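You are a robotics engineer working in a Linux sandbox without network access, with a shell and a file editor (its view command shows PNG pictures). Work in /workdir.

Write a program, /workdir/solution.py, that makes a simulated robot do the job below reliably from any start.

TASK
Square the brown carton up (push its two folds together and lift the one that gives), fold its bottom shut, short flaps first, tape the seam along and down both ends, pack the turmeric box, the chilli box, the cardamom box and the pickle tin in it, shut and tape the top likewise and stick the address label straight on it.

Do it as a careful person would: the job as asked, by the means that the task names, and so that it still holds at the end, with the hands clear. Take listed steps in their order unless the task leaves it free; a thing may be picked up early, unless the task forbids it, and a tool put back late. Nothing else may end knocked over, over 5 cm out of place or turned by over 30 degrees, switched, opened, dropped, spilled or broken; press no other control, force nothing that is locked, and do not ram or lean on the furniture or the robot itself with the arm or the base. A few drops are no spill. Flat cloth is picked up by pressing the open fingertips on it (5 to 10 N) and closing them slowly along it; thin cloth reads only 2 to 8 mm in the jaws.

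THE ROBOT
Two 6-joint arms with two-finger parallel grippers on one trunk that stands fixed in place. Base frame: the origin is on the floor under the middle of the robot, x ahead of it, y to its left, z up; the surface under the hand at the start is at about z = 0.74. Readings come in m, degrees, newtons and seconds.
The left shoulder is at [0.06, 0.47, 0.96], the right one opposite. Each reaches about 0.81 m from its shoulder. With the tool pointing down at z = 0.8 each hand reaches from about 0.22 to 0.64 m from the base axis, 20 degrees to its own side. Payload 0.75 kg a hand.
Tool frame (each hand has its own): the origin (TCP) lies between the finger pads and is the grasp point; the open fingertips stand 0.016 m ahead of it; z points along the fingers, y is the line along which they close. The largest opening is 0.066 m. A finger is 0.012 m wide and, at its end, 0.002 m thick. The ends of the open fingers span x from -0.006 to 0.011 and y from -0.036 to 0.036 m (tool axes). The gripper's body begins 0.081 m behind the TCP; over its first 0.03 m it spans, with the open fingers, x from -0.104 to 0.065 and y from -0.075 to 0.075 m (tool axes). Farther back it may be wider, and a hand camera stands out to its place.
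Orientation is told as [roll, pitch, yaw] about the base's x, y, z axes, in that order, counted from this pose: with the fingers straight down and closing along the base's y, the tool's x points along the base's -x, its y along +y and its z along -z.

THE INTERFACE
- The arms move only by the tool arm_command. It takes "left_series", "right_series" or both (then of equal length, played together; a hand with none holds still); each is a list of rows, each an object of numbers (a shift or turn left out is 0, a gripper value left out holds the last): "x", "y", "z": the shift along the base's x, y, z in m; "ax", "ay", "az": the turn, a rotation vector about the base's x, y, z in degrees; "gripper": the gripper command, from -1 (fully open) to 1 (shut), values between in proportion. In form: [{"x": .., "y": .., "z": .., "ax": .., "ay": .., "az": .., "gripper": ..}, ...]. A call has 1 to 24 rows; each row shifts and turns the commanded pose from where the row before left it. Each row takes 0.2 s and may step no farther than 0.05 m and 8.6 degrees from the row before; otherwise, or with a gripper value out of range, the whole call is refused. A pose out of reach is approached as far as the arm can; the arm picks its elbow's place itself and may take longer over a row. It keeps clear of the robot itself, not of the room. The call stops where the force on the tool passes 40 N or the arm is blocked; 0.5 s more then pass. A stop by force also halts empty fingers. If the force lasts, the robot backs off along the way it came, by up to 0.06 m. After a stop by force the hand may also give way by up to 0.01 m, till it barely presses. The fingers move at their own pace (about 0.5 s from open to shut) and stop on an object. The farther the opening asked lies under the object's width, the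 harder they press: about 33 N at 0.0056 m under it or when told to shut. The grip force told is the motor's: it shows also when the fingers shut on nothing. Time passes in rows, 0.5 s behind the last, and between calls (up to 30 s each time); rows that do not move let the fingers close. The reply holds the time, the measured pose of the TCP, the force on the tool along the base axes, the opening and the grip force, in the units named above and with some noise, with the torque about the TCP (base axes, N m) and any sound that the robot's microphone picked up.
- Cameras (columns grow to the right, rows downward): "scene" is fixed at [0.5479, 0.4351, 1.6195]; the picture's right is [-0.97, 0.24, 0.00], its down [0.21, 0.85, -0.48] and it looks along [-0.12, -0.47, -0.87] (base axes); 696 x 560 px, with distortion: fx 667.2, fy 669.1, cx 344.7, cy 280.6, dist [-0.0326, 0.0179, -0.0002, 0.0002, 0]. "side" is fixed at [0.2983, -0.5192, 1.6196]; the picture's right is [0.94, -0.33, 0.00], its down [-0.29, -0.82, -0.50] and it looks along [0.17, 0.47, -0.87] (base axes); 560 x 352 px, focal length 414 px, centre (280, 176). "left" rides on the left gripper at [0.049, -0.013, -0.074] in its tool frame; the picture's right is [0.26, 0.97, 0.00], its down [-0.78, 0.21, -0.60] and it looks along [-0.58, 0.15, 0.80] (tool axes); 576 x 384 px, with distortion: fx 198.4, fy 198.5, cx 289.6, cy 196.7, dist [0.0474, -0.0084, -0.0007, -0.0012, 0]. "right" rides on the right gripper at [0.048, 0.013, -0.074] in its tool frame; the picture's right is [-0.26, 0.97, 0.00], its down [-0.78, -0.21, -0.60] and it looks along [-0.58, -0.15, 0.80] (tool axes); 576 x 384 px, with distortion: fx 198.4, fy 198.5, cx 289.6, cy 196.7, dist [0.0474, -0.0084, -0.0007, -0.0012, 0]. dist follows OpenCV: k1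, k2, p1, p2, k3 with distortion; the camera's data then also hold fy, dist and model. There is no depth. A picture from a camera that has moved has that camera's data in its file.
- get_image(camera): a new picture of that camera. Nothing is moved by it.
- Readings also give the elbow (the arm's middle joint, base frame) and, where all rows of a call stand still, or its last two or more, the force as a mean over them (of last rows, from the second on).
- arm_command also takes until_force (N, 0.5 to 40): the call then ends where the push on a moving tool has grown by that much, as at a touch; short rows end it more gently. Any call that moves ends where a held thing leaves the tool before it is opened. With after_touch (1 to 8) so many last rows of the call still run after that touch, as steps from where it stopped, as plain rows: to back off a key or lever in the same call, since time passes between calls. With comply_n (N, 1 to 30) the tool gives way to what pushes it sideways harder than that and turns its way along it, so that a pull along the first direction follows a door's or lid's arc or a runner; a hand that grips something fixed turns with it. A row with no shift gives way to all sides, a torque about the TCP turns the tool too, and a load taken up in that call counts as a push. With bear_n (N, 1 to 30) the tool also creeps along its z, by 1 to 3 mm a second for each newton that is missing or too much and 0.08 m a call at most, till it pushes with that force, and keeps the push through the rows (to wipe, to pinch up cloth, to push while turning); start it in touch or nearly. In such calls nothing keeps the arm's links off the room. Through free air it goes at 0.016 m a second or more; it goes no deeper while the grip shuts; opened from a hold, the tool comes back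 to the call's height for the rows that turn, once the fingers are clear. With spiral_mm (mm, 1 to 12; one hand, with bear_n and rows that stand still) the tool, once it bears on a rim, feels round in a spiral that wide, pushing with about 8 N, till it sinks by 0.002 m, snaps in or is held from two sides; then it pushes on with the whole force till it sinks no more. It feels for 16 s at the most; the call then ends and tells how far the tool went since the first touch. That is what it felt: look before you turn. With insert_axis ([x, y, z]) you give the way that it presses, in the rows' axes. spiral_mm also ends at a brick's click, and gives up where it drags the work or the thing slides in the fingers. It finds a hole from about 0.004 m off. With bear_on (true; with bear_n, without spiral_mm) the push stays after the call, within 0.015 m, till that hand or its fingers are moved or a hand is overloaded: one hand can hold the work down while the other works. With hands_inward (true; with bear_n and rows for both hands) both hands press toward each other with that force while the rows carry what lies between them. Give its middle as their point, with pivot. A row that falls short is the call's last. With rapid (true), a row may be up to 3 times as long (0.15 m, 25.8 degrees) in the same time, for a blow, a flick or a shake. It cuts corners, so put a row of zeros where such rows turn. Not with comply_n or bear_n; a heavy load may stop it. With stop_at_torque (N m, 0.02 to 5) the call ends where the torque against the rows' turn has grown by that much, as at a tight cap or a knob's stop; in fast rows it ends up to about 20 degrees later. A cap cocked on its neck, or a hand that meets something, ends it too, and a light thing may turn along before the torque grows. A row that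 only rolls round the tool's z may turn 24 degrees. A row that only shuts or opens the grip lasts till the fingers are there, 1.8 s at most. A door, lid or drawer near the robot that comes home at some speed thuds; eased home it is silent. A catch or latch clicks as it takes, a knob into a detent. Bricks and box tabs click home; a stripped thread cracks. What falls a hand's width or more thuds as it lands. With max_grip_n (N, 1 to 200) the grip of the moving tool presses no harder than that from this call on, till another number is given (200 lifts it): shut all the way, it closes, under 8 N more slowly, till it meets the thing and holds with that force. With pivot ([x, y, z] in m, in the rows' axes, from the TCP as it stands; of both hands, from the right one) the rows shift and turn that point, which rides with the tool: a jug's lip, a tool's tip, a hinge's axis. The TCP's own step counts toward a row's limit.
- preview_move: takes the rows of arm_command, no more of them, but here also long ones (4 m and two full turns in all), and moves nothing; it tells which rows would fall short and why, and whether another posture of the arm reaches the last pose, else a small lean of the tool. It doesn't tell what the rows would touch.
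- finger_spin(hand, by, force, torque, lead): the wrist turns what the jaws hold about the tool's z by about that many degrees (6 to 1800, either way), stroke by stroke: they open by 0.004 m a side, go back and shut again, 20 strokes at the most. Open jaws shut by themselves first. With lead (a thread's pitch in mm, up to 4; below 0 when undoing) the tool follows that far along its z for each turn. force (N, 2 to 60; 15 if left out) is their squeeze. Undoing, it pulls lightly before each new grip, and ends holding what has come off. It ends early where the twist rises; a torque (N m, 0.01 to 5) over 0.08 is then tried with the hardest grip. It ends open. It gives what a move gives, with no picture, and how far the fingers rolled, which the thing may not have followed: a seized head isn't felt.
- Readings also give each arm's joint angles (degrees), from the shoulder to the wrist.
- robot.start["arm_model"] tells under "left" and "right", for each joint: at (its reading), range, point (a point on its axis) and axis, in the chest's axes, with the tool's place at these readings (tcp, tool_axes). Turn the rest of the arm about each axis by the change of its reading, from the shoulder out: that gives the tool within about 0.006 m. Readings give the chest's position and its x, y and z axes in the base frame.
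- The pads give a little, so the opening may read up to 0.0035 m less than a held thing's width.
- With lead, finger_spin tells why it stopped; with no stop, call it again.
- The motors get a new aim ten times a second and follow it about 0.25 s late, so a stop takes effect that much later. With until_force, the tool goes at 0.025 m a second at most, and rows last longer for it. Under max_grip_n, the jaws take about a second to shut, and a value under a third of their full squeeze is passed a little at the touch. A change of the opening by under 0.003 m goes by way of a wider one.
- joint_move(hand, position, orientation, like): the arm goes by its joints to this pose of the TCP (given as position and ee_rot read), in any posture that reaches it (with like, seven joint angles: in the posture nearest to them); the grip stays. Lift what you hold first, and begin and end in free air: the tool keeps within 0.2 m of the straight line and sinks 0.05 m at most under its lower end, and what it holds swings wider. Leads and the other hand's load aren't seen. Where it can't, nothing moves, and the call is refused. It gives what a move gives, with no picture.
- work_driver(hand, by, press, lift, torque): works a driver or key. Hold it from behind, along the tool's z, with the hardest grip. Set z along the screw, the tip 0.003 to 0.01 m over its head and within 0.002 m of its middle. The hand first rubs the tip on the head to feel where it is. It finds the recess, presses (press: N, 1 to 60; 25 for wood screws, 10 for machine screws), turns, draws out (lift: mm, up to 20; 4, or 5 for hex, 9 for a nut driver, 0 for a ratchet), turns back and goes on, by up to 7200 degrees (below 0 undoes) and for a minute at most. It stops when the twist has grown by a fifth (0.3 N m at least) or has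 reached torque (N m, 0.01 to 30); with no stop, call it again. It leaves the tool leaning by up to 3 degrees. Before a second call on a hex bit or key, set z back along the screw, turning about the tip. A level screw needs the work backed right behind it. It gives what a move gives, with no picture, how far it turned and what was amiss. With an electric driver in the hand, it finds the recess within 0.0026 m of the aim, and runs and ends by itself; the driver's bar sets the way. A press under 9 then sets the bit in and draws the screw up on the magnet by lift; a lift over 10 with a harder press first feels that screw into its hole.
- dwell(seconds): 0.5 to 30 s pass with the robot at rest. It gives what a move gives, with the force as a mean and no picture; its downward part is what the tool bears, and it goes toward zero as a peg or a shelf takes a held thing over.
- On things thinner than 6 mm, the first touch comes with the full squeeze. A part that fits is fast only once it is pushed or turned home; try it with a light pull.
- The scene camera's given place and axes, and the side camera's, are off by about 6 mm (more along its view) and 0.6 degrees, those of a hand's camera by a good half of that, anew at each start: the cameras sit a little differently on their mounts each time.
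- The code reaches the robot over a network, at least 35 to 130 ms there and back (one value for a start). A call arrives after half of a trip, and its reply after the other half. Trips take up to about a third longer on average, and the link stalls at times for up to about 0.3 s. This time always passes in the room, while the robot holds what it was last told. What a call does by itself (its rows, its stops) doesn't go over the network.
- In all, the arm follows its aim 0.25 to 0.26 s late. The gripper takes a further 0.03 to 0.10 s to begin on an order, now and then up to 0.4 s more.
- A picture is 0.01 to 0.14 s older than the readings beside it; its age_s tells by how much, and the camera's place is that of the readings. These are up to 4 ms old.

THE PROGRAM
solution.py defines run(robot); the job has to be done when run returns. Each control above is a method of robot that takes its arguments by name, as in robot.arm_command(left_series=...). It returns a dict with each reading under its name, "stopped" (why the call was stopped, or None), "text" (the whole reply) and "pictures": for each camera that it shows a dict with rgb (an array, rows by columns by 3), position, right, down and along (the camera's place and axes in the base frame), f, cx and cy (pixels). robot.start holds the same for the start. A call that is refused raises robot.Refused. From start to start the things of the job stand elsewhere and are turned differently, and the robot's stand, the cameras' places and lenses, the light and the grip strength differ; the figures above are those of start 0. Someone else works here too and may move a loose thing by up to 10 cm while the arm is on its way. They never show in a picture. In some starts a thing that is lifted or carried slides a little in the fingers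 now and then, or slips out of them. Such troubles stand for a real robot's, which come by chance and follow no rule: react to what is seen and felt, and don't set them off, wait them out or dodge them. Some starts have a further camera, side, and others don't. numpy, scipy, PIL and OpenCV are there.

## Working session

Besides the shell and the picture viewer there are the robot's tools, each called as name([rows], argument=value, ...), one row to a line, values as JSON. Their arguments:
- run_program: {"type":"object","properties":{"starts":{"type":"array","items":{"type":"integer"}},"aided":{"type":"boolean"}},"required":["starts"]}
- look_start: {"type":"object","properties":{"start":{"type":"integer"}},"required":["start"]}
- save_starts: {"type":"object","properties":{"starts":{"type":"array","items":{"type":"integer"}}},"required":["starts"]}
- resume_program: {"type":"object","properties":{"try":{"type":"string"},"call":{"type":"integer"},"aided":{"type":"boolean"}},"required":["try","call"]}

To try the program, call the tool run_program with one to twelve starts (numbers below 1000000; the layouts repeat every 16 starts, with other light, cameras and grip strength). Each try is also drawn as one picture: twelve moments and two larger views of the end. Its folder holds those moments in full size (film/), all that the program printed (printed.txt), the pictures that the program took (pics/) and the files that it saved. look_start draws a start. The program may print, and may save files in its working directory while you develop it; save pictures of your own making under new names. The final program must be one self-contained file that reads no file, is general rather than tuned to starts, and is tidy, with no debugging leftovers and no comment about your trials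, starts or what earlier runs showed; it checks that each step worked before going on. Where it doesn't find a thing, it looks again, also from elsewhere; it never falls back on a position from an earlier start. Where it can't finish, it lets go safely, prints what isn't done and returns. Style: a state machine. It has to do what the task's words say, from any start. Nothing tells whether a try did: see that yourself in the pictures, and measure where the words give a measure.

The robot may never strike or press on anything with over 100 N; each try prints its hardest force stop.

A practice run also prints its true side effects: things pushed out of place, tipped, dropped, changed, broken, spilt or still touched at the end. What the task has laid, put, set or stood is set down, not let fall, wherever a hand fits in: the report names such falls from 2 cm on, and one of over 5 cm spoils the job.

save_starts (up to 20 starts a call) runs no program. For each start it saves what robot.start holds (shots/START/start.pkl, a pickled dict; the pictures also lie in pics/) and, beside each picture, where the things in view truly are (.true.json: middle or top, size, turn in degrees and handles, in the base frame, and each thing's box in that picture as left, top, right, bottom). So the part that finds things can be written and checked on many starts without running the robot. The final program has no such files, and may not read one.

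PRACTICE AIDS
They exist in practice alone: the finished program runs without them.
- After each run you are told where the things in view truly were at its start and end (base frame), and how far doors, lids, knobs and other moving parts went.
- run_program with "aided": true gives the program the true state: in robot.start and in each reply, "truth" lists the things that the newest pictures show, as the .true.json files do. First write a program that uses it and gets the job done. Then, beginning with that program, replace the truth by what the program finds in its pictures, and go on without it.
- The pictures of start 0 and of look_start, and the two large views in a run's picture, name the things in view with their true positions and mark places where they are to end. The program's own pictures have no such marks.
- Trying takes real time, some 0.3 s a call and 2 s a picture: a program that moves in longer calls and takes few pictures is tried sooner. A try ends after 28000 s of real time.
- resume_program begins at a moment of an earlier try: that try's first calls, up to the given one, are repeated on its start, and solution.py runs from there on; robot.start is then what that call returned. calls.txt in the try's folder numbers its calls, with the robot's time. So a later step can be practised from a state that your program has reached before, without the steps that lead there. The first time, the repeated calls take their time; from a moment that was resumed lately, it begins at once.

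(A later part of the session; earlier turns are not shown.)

```bash
cd /workdir && wc -l src/* dev/* && cat src/10_geometry.py src/20_arms.py
```

```text
    98 src/10_geometry.py
   340 src/20_arms.py
    78 src/30_things.py
   224 src/60_job.py
     4 dev/S.py
     8 dev/b.sh
    13 dev/c1.py
    47 dev/c2.py
    19 dev/c3.py
    34 dev/c4.py
    18 dev/c5.py
    36 dev/cam.py
     2 dev/dl.sh
    25 dev/dry.py
    26 dev/dry2.py
    25 dev/e1.py
    15 dev/e10.py
    19 dev/e11.py
    27 dev/e12.py
     2 dev/e13.py
    18 dev/e14.py
    26 dev/e15.py
    75 dev/e16.py
    21 dev/e2.py
    24 dev/e3.py
    17 dev/e4.py
    23 dev/e5.py
    23 dev/e6.py
    24 dev/e7.py
     9 dev/e8.py
    21 dev/e9.py
    21 dev/f1.py
    21 dev/f2.py
     9 dev/f3.py
    16 dev/f4.py
     2 dev/last.sh
     2 dev/lg.sh
    89 dev/lib0.py
   101 dev/lib1.py
    11 dev/mk.sh
    20 dev/mont.py
    60 dev/pnp.pkl
     3 dev/pv.sh
    76 dev/shim.py
     2 dev/tail.py
    11 dev/top16.py
    47 dev/x1.py
    25 dev/x2.py
    35 dev/x3.py
    13 dev/x4.py
  1905 total
"""Square up a flat carton, tape its bottom, pack it, tape its top and label it.

Lengths are in metres and angles in degrees, in the robot's base frame.
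"""
from collections import namedtuple

import cv2
import numpy as np
from scipy.optimize import least_squares
from scipy.spatial.transform import Rotation

AHEAD, LEFT, UP = np.eye(3)
NONE = np.zeros(3)


class Trouble(Exception):
    """A step did not work."""


# ---------------------------------------------------------------- geometry

def sin(angle):
    return np.sin(np.radians(angle))


def cos(angle):
    return np.cos(np.radians(angle))


def vec(*values):
    return np.array(values, float)


def norm(v):
    return float(np.linalg.norm(v))


def unit(v):
    return np.asarray(v, float) / norm(v)


def heading(angle):
    return vec(cos(angle), sin(angle), 0)


def bearing(v):
    return float(np.degrees(np.arctan2(v[1], v[0])))


def wrap(angle, period=360):
    return (angle + period / 2) % period - period / 2


def turn(rotvec):
    return cv2.Rodrigues(np.radians(np.asarray(rotvec, float)))[0]


def rotvec(matrix):
    return np.degrees(Rotation.from_matrix(matrix).as_rotvec())


def about_y(angle):
    c, s = cos(angle), sin(angle)
    return np.array([[c, 0, s], [0, 1, 0], [-s, 0, c]])


def about_z(angle):
    c, s = cos(angle), sin(angle)
    return np.array([[c, -s, 0], [s, c, 0], [0, 0, 1]])


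def tool_axes(along, camera_side):
    """The tool pointing `along`, with its camera towards `camera_side`."""
    z = unit(along)
    x = unit(camera_side - z * (camera_side @ z))
    return np.column_stack([x, np.cross(z, x), z])


def leaning(towards, tilt):
    """The tool tilted from straight down `towards` a level direction, camera underneath."""
    return tool_axes(towards * sin(tilt) - UP * cos(tilt), -towards * cos(tilt) - UP * sin(tilt))


class Box(namedtuple("Box", "middle axes half")):
    def distance(self, points):
        beyond = np.abs((points - self.middle) @ self.axes) - self.half
        return np.linalg.norm(np.maximum(beyond, 0), axis=-1) + np.minimum(beyond.max(axis=-1), 0)

    def corners(self):
        signs = np.array([(i, j, k) for i in (-1, 1) for j in (-1, 1) for k in (-1, 1)])
        return self.middle + (signs * self.half) @ self.axes.T


def clearance(balls, boxes):
    """The least gap between balls (rows of x, y, z, radius) and boxes."""
    return min((float((box.distance(balls[:, :3]) - balls[:, 3]).min()) for box in boxes), default=1.0)


# ---------------------------------------------------------------- arms

WIDE = 0.066
FINGERTIP = vec(0.002, 0, 0.016)

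# Where an arm's working point is to go and the force it is to exert there; what is left out stays as it is.
Goal = namedtuple("Goal", "place axes opening push", defaults=(None, None, None, NONE))


class Arm:
    """Kinematics of one arm, and what it was last told.

    True joint angles are the readings plus `offset`. Moves are planned in true
    angles and sent as the poses that the robot would read there.
    """
    ELBOW, FOREARM, HAND = vec(0.05955, 0, 0.3), 0.3, 0.1997
    LOW = vec(-170, -99, 33, -169, -100, -169)
    HIGH = vec(170, 65, 165, 169, 121, 169)
    FRICTION = vec(0.15, 0.85, 0.45, 0.05, 0.15, 0.15)  # how far each joint trails its aim
    STIFFNESS = np.radians(vec(50, 250, 227, 78, 60, 12))  # N m per degree

    def __init__(self, name):
        self.name = name
        self.sign = 1 if name == "right" else -1
        self.shoulder = vec(0.06, -0.47 * self.sign, 0.96)
        self.offset = np.zeros(6)
        self.trailing = np.zeros(6)
        self.point = FINGERTIP
        self.load = np.zeros((0, 4))  # balls round what the hand holds, in tool axes
        self.weight, self.push = 0.0, NONE
        self.reading = self.width = self.force = self.aim = self.told = None

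    def chain(self, q):
        """Elbow, wrist, TCP and tool axes."""
        upper = about_z(self.sign * q[0]) @ about_y(q[1])
        fore = upper @ about_y(q[2])
        axes = fore @ about_z(self.sign * q[3]) @ about_y(q[4]) @ about_z(self.sign * q[5])
        elbow = self.shoulder + upper @ self.ELBOW
        wrist = elbow + fore[:, 2] * self.FOREARM
        return elbow, wrist, wrist + axes[:, 2] * self.HAND, axes

    def pose(self, q):
        _, _, tcp, axes = self.chain(q)
        return Goal(tcp + axes @ self.point, axes)

    def postures(self, goal):
        """The joint angles, within their limits, that reach the goal."""
        wrist = goal.place - goal.axes @ (self.point + UP * self.HAND) - self.shoulder
        upper = norm(self.ELBOW)
        crook = np.degrees(np.arctan2(self.ELBOW[0], self.ELBOW[2]))
        c = (wrist @ wrist - upper ** 2 - self.FOREARM ** 2) / (2 * upper * self.FOREARM)
        if abs(c) > 1:
            return []
        bend = np.degrees(np.arccos(c))
        lift = np.degrees(np.arctan2(norm(wrist[:2]), wrist[2])
                          - np.arctan2(self.FOREARM * sin(bend), upper + self.FOREARM * c))
        m = (about_z(bearing(wrist)) @ about_y(lift + bend)).T @ goal.axes
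        pitch = np.degrees(np.arccos(np.clip(m[2, 2], -1, 1)))
        found = [vec(self.sign * bearing(wrist), lift - crook, bend + crook, self.sign * bearing(s * m[:, 2]),
                     s * pitch, self.sign * bearing(s * vec(-m[2, 0], m[2, 1]))) for s in (1, -1)]
        return [q for q in found if np.all((q - self.offset > self.LOW) & (q - self.offset < self.HIGH))]

    def follow(self, q, goal):
        """The posture for a goal near the pose at q, or None."""
        found = [p for p in self.postures(goal) if np.abs(p - q).max() < 60]
        return found[0] if found else None

    def balls(self, q, opening):
        """Balls round the fingers, hand, load and forearm."""
        elbow, wrist, tcp, axes = self.chain(q)
        hand = np.vstack([hand_balls(opening), self.load])
        hand[:, :3] = tcp + hand[:, :3] @ axes.T
        return np.vstack([hand, np.c_[np.linspace(wrist, elbow, 7), np.full(7, 0.035)]])

    def strain(self, q):
        """How far the joints yield to the push and to the load's weight."""
        def work(angles):
            _, _, tcp, axes = self.chain(angles)
            return (tcp + axes @ self.point) @ self.push + (tcp + axes @ self.point * 0.4)[2] * self.weight
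        return np.degrees([work(q + d) - work(q - d) for d in np.eye(6) / 2]) / self.STIFFNESS

    @property
    def goal(self):
        return self.pose(self.aim)._replace(push=self.push)

    @property
    def now(self):
        return self.pose(self.reading + self.offset)

    def by(self, shift, opening=None):
        return Goal(self.goal.place + shift, None, opening)

    def back(self, distance, opening=None):
        return self.by(-self.goal.axes[:, 2] * distance, opening)

    def settle(self):
        """Take the readings as what the arm is being told; right only where it presses on nothing."""
        self.push = NONE
        self.told = self.chain(self.reading + self.FRICTION * self.trailing + self.strain(self.reading))[2:]

    def row(self, q, opening, push=NONE):
        """The row of arm_command that takes the arm on to the true angles q."""
        before = self.aim + self.strain(self.aim)
        self.aim, self.push = q, push
        q = q + self.strain(q)
        self.trailing = np.clip(self.trailing + (q - before) / 0.15, -1, 1)
        tcp, axes = self.chain(q - self.offset + self.FRICTION * self.trailing)[2:]
        shift, twist = tcp - self.told[0], rotvec(axes @ self.told[1].T)
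        shift *= 0.0499 / max(0.0499, norm(shift))
        twist *= 8.55 / max(8.55, norm(twist))
        self.told = self.told[0] + shift, turn(twist) @ self.told[1]
        row = dict(zip(("x", "y", "z", "ax", "ay", "az"), map(float, np.r_[shift, twist])))
        if opening is not None:
            row["gripper"] = float(np.clip(1 - 2 * opening / WIDE, -1, 1))
        return row


def hand_balls(opening):
    half = opening / 2
    side = [(x, half + r, z, r) for z, r, xs in ((0.012, 0.003, (-0.003, 0.008)), (-0.005, 0.004, (-0.008, 0.01)),
                                                 (-0.025, 0.007, (-0.011, 0.012)), (-0.05, 0.011, (-0.017, 0.017)))
            for x in xs] + [(0, half + 0.025, -0.092, 0.017), (0, 0.03, -0.095, 0.022)]
    middle = [(0.054, 0.013, -0.087, 0.012), (0.054, -0.013, -0.087, 0.012), (-0.081, 0, -0.105, 0.027),
              (-0.045, 0, -0.12, 0.02), (0, 0, -0.115, 0.033), (0, 0, -0.155, 0.033)]
    return np.array(side + [(x, -y, z, r) for x, y, z, r in side] + middle)


def between(start, end, part):
    return Goal(start.place + (end.place - start.place) * part,
                turn(rotvec(end.axes @ start.axes.T) * part) @ start.axes, end.opening,
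                start.push + (end.push - start.push) * part)


def completed(goal, before):
    if goal.place is None:
        goal = goal._replace(place=before.place, push=before.push)
    return goal._replace(axes=before.axes) if goal.axes is None else goal


def carried(goal, middle, *stages):
    """The goals of a hand on a thing that makes each (shift, turn about its middle) in turn."""
    path = [goal]
    for shift, twist in stages:
        count = int(norm(twist) / 6) + 1
        part = turn(twist / count)
        for _ in range(count):
            place, axes, _, push = path[-1]
            path.append(Goal(middle + part @ (place - middle) + shift / count, part @ axes, None, part @ push))
            middle = middle + shift / count
    return path[1:]


def plan_lines(paths, starts, step=0.035):
    """Rows of {arm: (angles, opening)} along straight lines through the goals, the arms in step.

    Gives None where a line leaves the arm's reach.
    """
    rows, q, pushes = [], dict(starts), {arm: arm.push for arm in paths}
    for k in range(max(map(len, paths.values()))):
        legs = {}
        for arm, path in paths.items():
            start = arm.pose(q[arm])._replace(push=pushes[arm])
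            legs[arm] = start, completed(path[k] if k < len(path) else Goal(), start)
            pushes[arm] = legs[arm][1].push
        count = 1.0
        for arm, (start, end) in legs.items():
            length, angle = norm(end.place - start.place), norm(rotvec(end.axes @ start.axes.T))
            count = max(count, length / step, angle / 7, (length + np.radians(angle) * norm(arm.point)) / 0.04,
                        norm(end.push - start.push) / 3)
        done, stride = 0.0, 1 / np.ceil(count)
        while done < 1 - 1e-6:
            for share in (1, 1 / 2, 1 / 4, 1 / 8, 1 / 16):
                part = min(1.0, done + stride * share)
                new = {arm: arm.follow(q[arm], between(*legs[arm], part)) for arm in paths}
                if all(p is not None and np.abs(p - q[arm]).max() < 12 for arm, p in new.items()):
                    break
            else:
                return None
            done, q = part, new
            rows.append({arm: (q[arm], *between(*legs[arm], part)[2:]) for arm in paths})
    return rows


def plan_swing(arm, postures):
    """Joint angles, row by row, straight from each posture to the next."""
    rows = []
    for start, end in zip(postures, postures[1:]):
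        poses = [arm.chain(q)[2:] for q in np.linspace(start, end, 9)]
        pace = max(max(norm(b[0] - a[0]) / 0.042, norm(rotvec(b[1] @ a[1].T)) / 7.5) for a, b in zip(poses, poses[1:]))
        rows += list(np.linspace(start, end, int(max(8 * pace, np.abs(end - start).max() / 11)) + 2)[1:])
    return rows


class Body:
    """Both arms, moved through the robot's controls."""
    REST = vec(5, -35, 105, 0, 80, 0)

    def __init__(self, robot, obstacles):
        self.robot = robot
        self.obstacles = obstacles
        self.left, self.right = self.arms = Arm("left"), Arm("right")
        self.take(robot.start)
        for arm in self.arms:
            self.start_afresh(arm)

    def take(self, reply):
        for arm in self.arms:
            arm.reading = np.delete(np.asarray(reply[arm.name + "_joint angles"], float), 2)
            arm.width = reply[arm.name + "_gripper_width"]
            arm.force = vec(*reply[arm.name + "_ft_force"])
        self.time = reply["t"]

    @staticmethod
    def start_afresh(arm):
        arm.settle()
        arm.aim = arm.reading + arm.offset

    def play(self, rows, **options):
        """Send planned rows; tells whether they ran to their end."""
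        for first in range(0, len(rows), 24):
            part, began = rows[first:first + 24], self.time
            series = {arm.name + "_series": [arm.row(*row[arm]) for row in part] for arm in part[0]}
            reply = self.robot.arm_command(**series, **options)
            self.take(reply)
            if reply["stopped"] or self.time - began < 0.2 * len(part):
                for arm in part[0]:
                    self.start_afresh(arm)
                return False
        return True

    def move(self, left=None, right=None, step=0.035, may_stop=False, **options):
        """Go along straight lines through a goal, or a list of goals, for either hand."""
        paths = {arm: [path] if isinstance(path, Goal) else path
                 for arm, path in zip(self.arms, (left, right)) if path is not None}
        rows = plan_lines(paths, {arm: arm.aim for arm in paths}, step)
        if rows is None:
            raise Trouble("a move leads out of reach")
        ended = self.play(rows, **options)
        if not ended and not may_stop:
            raise Trouble("a move was stopped")
        return ended

    def move_one(self, arm, path, **options):
        return self.move(**{arm.name: path}, **options)

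    def correct(self, *arms):
        """In free air, take out what the hands have come to rest beside their goals."""
        for _ in range(2):
            off = [arm for arm in arms if norm(arm.now.place - arm.goal.place) > 0.0025]
            for arm in arms:
                arm.settle()
            if not off:
                return
            goals = {arm.name: arm.goal for arm in off}
            for arm in off:
                self.start_afresh(arm)
            self.move(**goals)

    def room(self, arm, q, opening):
        """How near the arm in this posture comes to things or to the other arm."""
        other = self.right if arm is self.left else self.left
        mine, theirs = arm.balls(q, opening), other.balls(other.aim, other.width)
        gaps = np.linalg.norm(mine[:, None, :3] - theirs[:, :3], axis=2) - mine[:, 3:] - theirs[:, 3]
        return min(clearance(mine, self.obstacles()), float(gaps.min()) - 0.015)

    def swing(self, arm, end, opening=None):
        """Go through free air to a posture, by a higher way where things lie between."""
        width = max(arm.width, opening or 0)

        def raised(q, height):
            place, axes = arm.pose(q)[:2]
            inwards = unit((arm.shoulder - place) * vec(1, 1, 0))
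            for nearer in (0, 0.05, 0.1):
                for p in arm.postures(Goal(place + UP * height + inwards * nearer, axes)):
                    if np.abs(p - q).max() < 60:
                        return p
            return q + vec(0, -110 * height, 0, 0, 0, 0)

        ways = [[]] + [way for h in (0.06, 0.13, 0.22) for a, b in [(raised(arm.aim, h), raised(end, h))]
                       for way in ([a], [b], [a, b], [a, self.REST, b])]
        needed = min(0.03, self.room(arm, arm.aim, width), self.room(arm, end, width)) - 0.003
        best = None
        for way in ways:
            rows = plan_swing(arm, [arm.aim] + way + [end])
            room = min(self.room(arm, q, width) for q in rows)
            if best is None or room > best[0]:
                best = room, rows
            if room >= needed:
                break
        if best[0] < min(needed, 0.005):
            raise Trouble("no free way for the %s arm" % arm.name)
        bent = np.array([abs(q[4] - arm.offset[4]) > 14 for q in best[1]])
        for rows in np.split(best[1], np.flatnonzero(np.diff(bent)) + 1):
            if abs(rows[0][4] - arm.offset[4]) <= 14:
                self.by_joints(arm, rows[-1])
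            elif not self.play([{arm: (q, opening)} for q in rows]):
                raise Trouble("the %s arm was stopped on its way" % arm.name)
        arm.settle()

    def by_joints(self, arm, q):
        """Go straight to a posture by the joints, as the wrist must where it is nearly stretched."""
        tcp, axes = arm.chain(q - arm.offset)[2:]
        told = Rotation.from_matrix(axes @ np.diag([-1.0, 1, -1])).as_euler("xyz", degrees=True)
        self.take(self.robot.joint_move(hand=arm.name, position=tcp.tolist(), orientation=told.tolist(),
                                        like=np.insert(q - arm.offset, 2, 0).tolist()))
        arm.aim, arm.told = q, (tcp, axes)

    @staticmethod
    def choose(arm, paths, fitting=np.any):
        """The first path, with its starting posture, that the arm can follow without straightening its wrist.

        Failing that, the one that straightens it least; None if none can be followed.
        """
        best = None
        for path in paths:
            for q in sorted(filter(fitting, arm.postures(path[0])), key=lambda p: np.abs(p - arm.aim).sum()):
                rows = plan_lines({arm: path}, {arm: q})
                if rows:
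                    bend = min(abs(row[arm][0][4]) for row in rows)
                    if bend >= 18:
                        return path, q
                    if best is None or bend > best[0] + 1:
                        best = bend, path, q
        return best and best[1:]

    def approach(self, arm, *paths, fitting=np.any):
        """Go through free air to the start of the best of these paths, and give that path."""
        chosen = self.choose(arm, paths, fitting)
        if not chosen:
            raise Trouble("the %s arm does not reach" % arm.name)
        path, q = chosen
        self.swing(arm, q, path[0].opening)
        self.correct(arm)
        return path

    def rest(self, *arms):
        for arm in arms:
            self.swing(arm, self.REST)
```

```bash
cd /workdir && cat src/30_things.py src/60_job.py
```

```text
# ---------------------------------------------------------------- things

class Flat(namedtuple("Flat", "x y yaw table")):
    """The flat carton, from the middle of the fold that lies on the table; `yaw` points to its top flaps."""
    LONG, SHORT = 0.24, 0.17  # to the left fold and to the right one

    @property
    def along(self):
        return heading(self.yaw + 90)

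    def at(self, along, ahead, up):
        return vec(self.x, self.y, self.table + up) + self.along * along + heading(self.yaw) * ahead


class Carton:
    """The standing carton.

    `along` runs down the seam to the end on the robot's left, `across` to the
    far side; `rim` is the height of the upper short flaps' folds.
    """
    LENGTH, WIDTH, DEPTH, FLAP, BOARD = 0.244, 0.174, 0.094, 0.085, 0.0035
    STEP = 0.004  # the long flaps fold this much beyond the short ones

    def __init__(self, x, y, yaw, table, upright=False, corner=90.0):
        self.x, self.y, self.yaw, self.table = x, y, yaw, table
        self.upright = upright  # on its shut bottom, not on its open top flaps
        self.corner = corner  # the angle in the near left corner
        self.flaps = np.zeros(4)  # how far the upper left, right, near and far flap are folded in

    @property
    def rim(self):
        return self.table + self.DEPTH + self.STEP + (self.BOARD / 2 if self.upright else self.FLAP)

    @property
    def along(self):
        return heading(self.yaw + 90)

    @property
    def across(self):
        return heading(self.yaw)

    def at(self, along, across, up):
        return vec(self.x, self.y, self.rim + up) + self.along * along + heading(self.yaw + self.corner - 90) * across

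    def panels(self):
        """The four walls, down to the table, and the four upper flaps."""
        walls, flaps = [], []
        ends = heading(self.yaw + self.corner)
        for middle, outwards, width, angle in zip(
                (self.at(self.LENGTH / 2, 0, 0), self.at(-self.LENGTH / 2, 0, 0),
                 self.at(0, -self.WIDTH / 2, self.STEP), self.at(0, self.WIDTH / 2, self.STEP)),
                (ends, -ends, -self.across, self.across), (self.WIDTH, self.WIDTH, self.LENGTH, self.LENGTH),
                self.flaps):
            fold, height = np.cross(UP, outwards), middle[2] - self.table
            walls.append(Box(middle - UP * height / 2, np.column_stack([outwards, fold, UP]),
                             vec(self.BOARD, width + self.BOARD, height) / 2))
            spoke = UP * cos(angle) - outwards * sin(angle)
            flaps.append(Box(middle + spoke * self.FLAP / 2, np.column_stack([np.cross(fold, spoke), fold, spoke]),
                             vec(self.BOARD, width - 3 * self.BOARD, self.FLAP) / 2))
        return walls + flaps


class Gun(namedtuple("Gun", "place axes")):
    """The tape gun. Its axes run along the handle to the nose, to the roll's side, and along the roller."""
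    ROLLER, ROLLER_RADIUS = vec(0.236, -0.0325, 0), 0.012
    ROLL, ROLL_RADIUS = vec(0.132, 0.0275, 0), 0.0525
    BLADE = vec(0.223, -0.008, 0)
    GRIP, WEIGHT = vec(0.048, 0, -0.007), 4.0
    BALLS = np.array([(-0.05, 0, 0, 0.025), (0, 0, 0, 0.025), (0.132, 0.0275, 0, 0.056), (0.225, -0.025, 0, 0.028)])

    def at(self, point):
        return self.place + self.axes @ point

    def boxes(self):
        return [Box(self.at(vec(0.004, 0, 0)), self.axes, vec(0.07, 0.011, 0.022)),
                Box(self.at(vec(0.16, 0.018, 0)), self.axes, vec(0.09, 0.063, 0.029))]


# ---------------------------------------------------------------- the job

class Job:
    def __init__(self, robot):
        self.body = Body(robot, self.obstacles)
        self.left, self.right = self.body.arms
        self.table = 0.74
        self.carton = self.gun = None

    def obstacles(self):
        boxes = [Box(vec(0.8, 0, self.table - 0.1), np.eye(3), vec(0.6, 1.2, 0.1)),
                 Box(vec(0, 0, 0.6), np.eye(3), vec(0.17, 0.7, 0.23))]
        if self.carton:
            boxes += self.carton.panels()
        if self.gun and not len(self.right.load):
            boxes += self.gun.boxes()
        return boxes

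    def square_up(self):
        """Push the folds together till the carton buckles, lift the right one, and stand the carton on its top."""
        body, flat = self.body, self.flat

        def left(along, up, tilt):
            return Goal(flat.at(along, 0, up), leaning(-flat.along, tilt), 0.05)

        def right(along, up, tilt):
            return Goal(flat.at(along, 0, up), leaning(flat.along, tilt), 0.05)

        def span():
            return norm(self.left.now.place - self.right.now.place)
        body.approach(self.left, [left(0.256, 0.04, 18), left(0.256, 0.002, 18)])
        body.approach(self.right, [right(-0.186, 0.04, 22), right(-0.186, 0.004, 22)])
        body.move(left=[left(0.256, 0.002, 18), left(0.244, 0.002, 18)], right=right(-0.186, 0.004, 22), step=0.008)
        body.move(right=right(-0.148, 0.006, 22), step=0.004)
        shut = span()
        self.note("push")
        body.move(left=left(0.236, 0.017, 52), right=right(-0.128, 0.055, 17), step=0.003)
        self.note(("lift", shut - span()), "side")
        for more in (0.006, 0.014, 0.022):
            body.move(left=left(0.238 - more / 2, 0.018, 54 + more * 200), right=right(-0.128 + more, 0.075, 25), step=0.004)
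            self.note(("more", shut - span()), "side")
            if shut - span() > 0.007:
                break
        else:
            raise Trouble("the carton did not open")
        arc = [right(push - radius * cos(angle), 0.003 + radius * sin(angle), 0.75 * angle) for angle, radius, push in
               ((45, 0.161, 0.016), (60, 0.158, 0.008), (75, 0.154, 0.004), (90, 0.15, 0.002))]
        body.move(left=left(0.244, 0.02, 54), right=arc, step=0.01)
        self.note("90", "side")
        lifts = (10, 20, 30, 45)
        body.move(left=[left(0.244 * cos(a), 0.033 + 0.244 * sin(a), min(53 + 1.2 * a, 85)) for a in lifts],
                  right=[right(0.002, 0.153, min(70 + a / 2, 85)) for a in lifts], step=0.012)
        middle = (self.left.goal.place + self.right.goal.place) / 2
        line = unit(self.left.goal.place - middle)
        body.move(left=Goal(middle + line * 0.083), right=Goal(middle - line * 0.083))
        self.note("sq", "side")
        high = vec(0.43, -0.15, self.table + 0.23)
        body.move(**{arm.name: carried(arm.goal, middle, (high - middle, -UP * flat.yaw), (NONE, LEFT * 90))
                     for arm in body.arms})
        lines = [heading(a) for a in np.linspace(90 - np.degrees(np.arcsin(line[2])), 118, 6)]
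        body.move(left=[Goal(high + d * 0.083) for d in lines], right=[Goal(high - d * 0.083) for d in lines], step=0.01)
        low, line = high - UP * 0.083, lines[-1]
        body.move(left=Goal(low + line * 0.083), right=Goal(low - line * 0.083), step=0.015)
        self.note("down", "side")
        body.move(left=Goal(low + line * 0.15), right=Goal(low - line * 0.15), step=0.004)
        body.move(left=self.left.back(0.03), right=self.right.back(0.03))

    def shift_carton(self, x, y, yaw):
        """Take the carton by its ends, which squares it, and put it at the given place."""
        body, c = self.body, self.carton
        middle, ends = c.at(0, 0, -0.03), heading(c.yaw + c.corner)
        stages = (UP * 0.01, NONE), (vec(x - c.x, y - c.y, 0), UP * (yaw - c.yaw)), (-UP * 0.011, NONE)

        def path(arm, tilt):
            near, on = (Goal(middle - arm.sign * c.along * (c.LENGTH / 2 + gap), leaning(arm.sign * ends, tilt), 0.06)
                        for gap in (0.03, -0.003))
            return [near, on] + carried(on, middle, *stages)
        paths = {arm.name: body.approach(arm, *[path(arm, tilt) for tilt in (65, 50, 80, 40)]) for arm in body.arms}
        body.move(**{name: p[1] for name, p in paths.items()}, step=0.006)
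        body.move(**{name: p[2:] for name, p in paths.items()}, step=0.015)
        c.x, c.y, c.yaw = x, y, yaw
        body.move(**{arm.name: arm.by(-arm.sign * c.along * 0.03) for arm in body.arms}, step=0.008)

    def fold_short_flaps(self):
        body, c = self.body, self.carton

        def arc(arm, angle):
            return Goal(c.at(-arm.sign * (0.123 - 0.06 * sin(angle)), 0, 0.006 * sin(angle) + 0.06 * cos(angle)),
                        leaning(arm.sign * c.along, 63 - 13 * arm.sign), 0.06)
        angles = (-20, 0, 20, 45, 65, 82)
        for arm in body.arms:
            body.approach(arm, [arc(arm, a) for a in angles])
        body.move(**{arm.name: [arc(arm, a) for a in angles[1:]] for arm in body.arms}, step=0.01)
        self.note("short", "side")
        c.flaps[:2] = 90, 60
        body.move(left=[Goal(c.at(0.1, 0, 0.05)), Goal(c.at(0.1, 0.04, 0.05), None, 0.035), Goal(c.at(0.082, 0.04, 0.025)),
                        Goal(c.at(0.08, 0.04, 0.01)), Goal(c.at(0.08, 0.04, 0.01), push=-UP * 7)], step=0.012)
        body.move(right=[arc(self.right, 112), Goal(c.at(-0.07, 0, 0.04)), Goal(c.at(-0.11, 0, 0.09))], step=0.015)
        self.see_carton()
        pinching = leaning(c.across, 15)
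        body.approach(self.right, [Goal(c.at(-0.12, 0.015, 0.06), pinching, WIDE), Goal(c.at(-0.12, 0.015, -0.03))])
        body.move(right=[Goal(c.at(-0.118, 0.015, 0)), Goal(c.at(-0.12, 0.015, -0.03))], step=0.01)
        body.move(right=Goal(opening=0))
        self.note("pinch")
        body.move(right=Goal(opening=WIDE))
        body.move(right=[Goal(c.at(-0.118, 0.015, 0.03)), Goal(c.at(-0.15, 0.0, 0.09))])
        c.flaps[:2] = 118, 91

    def fold_long_flaps(self):
        body, c = self.body, self.carton

        def grip(arm, side, angle, out=0.06, opening=None):
            """The right hand takes the near flap by its right end, the left the far flap by its left end."""
            spoke = UP * cos(angle) + arm.sign * c.across * sin(angle)
            return Goal(c.at(-arm.sign * 0.088, -arm.sign * c.WIDTH / 2, c.STEP) + spoke * out,
                        tool_axes(arm.sign * c.along, side * spoke), opening)
        for arm in (self.right, self.left):
            if arm is self.left:
                body.move(left=[arm.by(UP * 0.025), Goal(c.at(0.16, 0.04, 0.06))], step=0.02)
            self.see_carton()
            folding = body.approach(arm, *[[grip(arm, side, 0, 0.12, 0.04)]
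                                           + [grip(arm, side, a) for a in range(0, 73, 6)] for side in (-1, 1)])[1:]
            body.move_one(arm, folding[0], step=0.015)
            body.move_one(arm, Goal(opening=0))
            body.move_one(arm, folding[1:])
            c.flaps[2 if arm is self.right else 3] = 70
            self.note("fold " + arm.name, "scene")
        body.move(left=folding[:5:-1])
        body.move(left=Goal(opening=0.025))
        body.move(left=self.left.back(0.06))
        c.flaps[[0, 3]] = 88, 36
        self.note("creased", "scene")
        pressing = leaning(-c.along, 42)
        arc = [Goal(c.at(0.08, 0.089 - 0.056 * sin(a) - 0.034, 0.006 + 0.056 * cos(a))) for a in (25, 40, 55, 72)]
        body.approach(self.left, [Goal(arc[0].place + UP * 0.05, pressing, WIDE)] + arc)
        body.move(left=arc, step=0.008)
        self.note("straddle", "scene")
        body.move(right=Goal(opening=0.012))
        body.move(right=self.right.by(-c.along * 0.045), step=0.012)
        body.move(left=Goal(c.at(0.08, 0, -0.012)), step=0.008)
        c.flaps[:] = 90
        self.note("held", "scene")

    def gun_grips(self):
        """Ways down to the gun's handle and up again with its nose trailing on the table."""
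        gun = self.gun
        for aside in (0, 4, 8, 12, 16):
            nose, place = about_z(aside) @ gun.axes[:, 0], gun.at(gun.GRIP)
            inwards = (self.right.shoulder - place) * vec(1, 1, 0)
            inwards -= unit(inwards) * 0.35
            path = [Goal(place + inwards * a / 50 + UP * (0.195 * sin(a) - 0.022 * (1 - cos(a))),
                         about_z(a / 3) @ tool_axes(-nose * sin(a) - UP * cos(a), nose)) for a in (0, 15, 30, 50)]
            yield [Goal(place + UP * 0.07, path[0].axes, 0.05)] + path + [Goal(path[-1].place + UP * 0.06)]

    def take_gun(self):
        body, arm, gun = self.body, self.right, self.gun
        arm.point = NONE
        path = body.approach(arm, *self.gun_grips(), fitting=lambda q: q[4] > 0 and q[5] > 0)
        body.move(right=path[1], step=0.012)
        body.move(right=Goal(opening=0))
        arm.weight = gun.WEIGHT / 2
        body.move(right=path[2:], step=0.02)
        arm.weight = gun.WEIGHT
        self.gun_way = arm.aim, path
        self.gun_in_hand = Gun(gun.GRIP * vec(-1, 1, 1), np.diag([1.0, -1, -1]))
        self.see_gun_in_hand()
        arm.point = self.gun_in_hand.at(gun.ROLLER)
        arm.load = np.array([(*self.gun_in_hand.at(ball[:3]), ball[3]) for ball in gun.BALLS])
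        for q in self.GUN_HANGING:
            body.swing(arm, q)

    GUN_HANGING = vec(10, -10, 105, -70, 70, 80), vec(0, -15, 115, -70, -30, 70)

    def put_gun_back(self):
        body, arm = self.body, self.right
        above, path = self.gun_way
        for q in self.GUN_HANGING[::-1] + (above,):
            body.swing(arm, q)
        arm.point = NONE
        body.correct(arm)
        body.move(right=[goal._replace(place=goal.place + UP * 0.01) for goal in path[-2:0:-1]], step=0.015)
        arm.weight = 0.0
        body.move(right=path[1], step=0.004)
        body.move(right=Goal(opening=0.05))
        body.move(right=path[0], step=0.02)
        arm.point, arm.load = FINGERTIP, arm.load[:0]

    def roller(self, along, up, lean, push_along=0.0, push_up=0.0):
        """The roller's axis over the seam, with the handle leaning towards the left end."""
        c = self.carton
        nose = -UP * cos(lean) - c.along * sin(lean)
        axes = np.column_stack([nose, np.cross(-c.across, nose), -c.across])
        return Goal(c.at(along, 0, up), axes @ self.gun_in_hand.axes.T, None, c.along * push_along + UP * push_up)

    def turn_over(self, x, y, yaw):
        """Take the carton by its ends, roll it over in the air and stand it on its bottom at the given place."""
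        body, c = self.body, self.carton
        new = Carton(x, y, yaw, self.table, upright=True)
        high = vec((c.x + x) / 2, (c.y + y) / 2, self.table + 0.21)
        half = c.LENGTH / 2 + 0.002

        def path(arm):
            def goal(middle, along, tilt, roll, gap=0.0):
                inwards = arm.sign * along
                return Goal(middle - inwards * (half + gap), leaning(inwards, tilt) @ about_z(90 + arm.sign * (90 - roll)),
                            0.06, NONE if gap else inwards * 4)
            first, last = c.at(0, 0, -0.068), new.at(0, 0, 0.068 - c.DEPTH)
            tilt = 66 - arm.sign * 11
            return ([goal(first, c.along, tilt, 0, 0.03), goal(first, c.along, tilt, 0),
                     goal(first + UP * 0.03, c.along, tilt + 5, 0)]
                    + [goal(high, new.along, 90, roll) for roll in (0, 90, 180)]
                    + [goal(last + UP * 0.05, new.along, 50, 180), goal(last, new.along, 45, 180),
                       goal(last, new.along, 45, 180, 0.02)])
        paths = {arm.name: body.approach(arm, path(arm)) for arm in body.arms}
        body.move(**{name: p[1] for name, p in paths.items()}, step=0.006)
        self.note("pinched", "side")
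        body.move(**{name: p[2:5] for name, p in paths.items()}, step=0.012)
        self.note("half", "side")
        body.move(**{name: p[5:-2] for name, p in paths.items()}, step=0.012)
        self.note("over", "side")
        body.move(**{name: p[-2:] for name, p in paths.items()}, step=0.006)
        self.carton = new
        body.move(**{arm.name: arm.back(0.04) for arm in body.arms})
```

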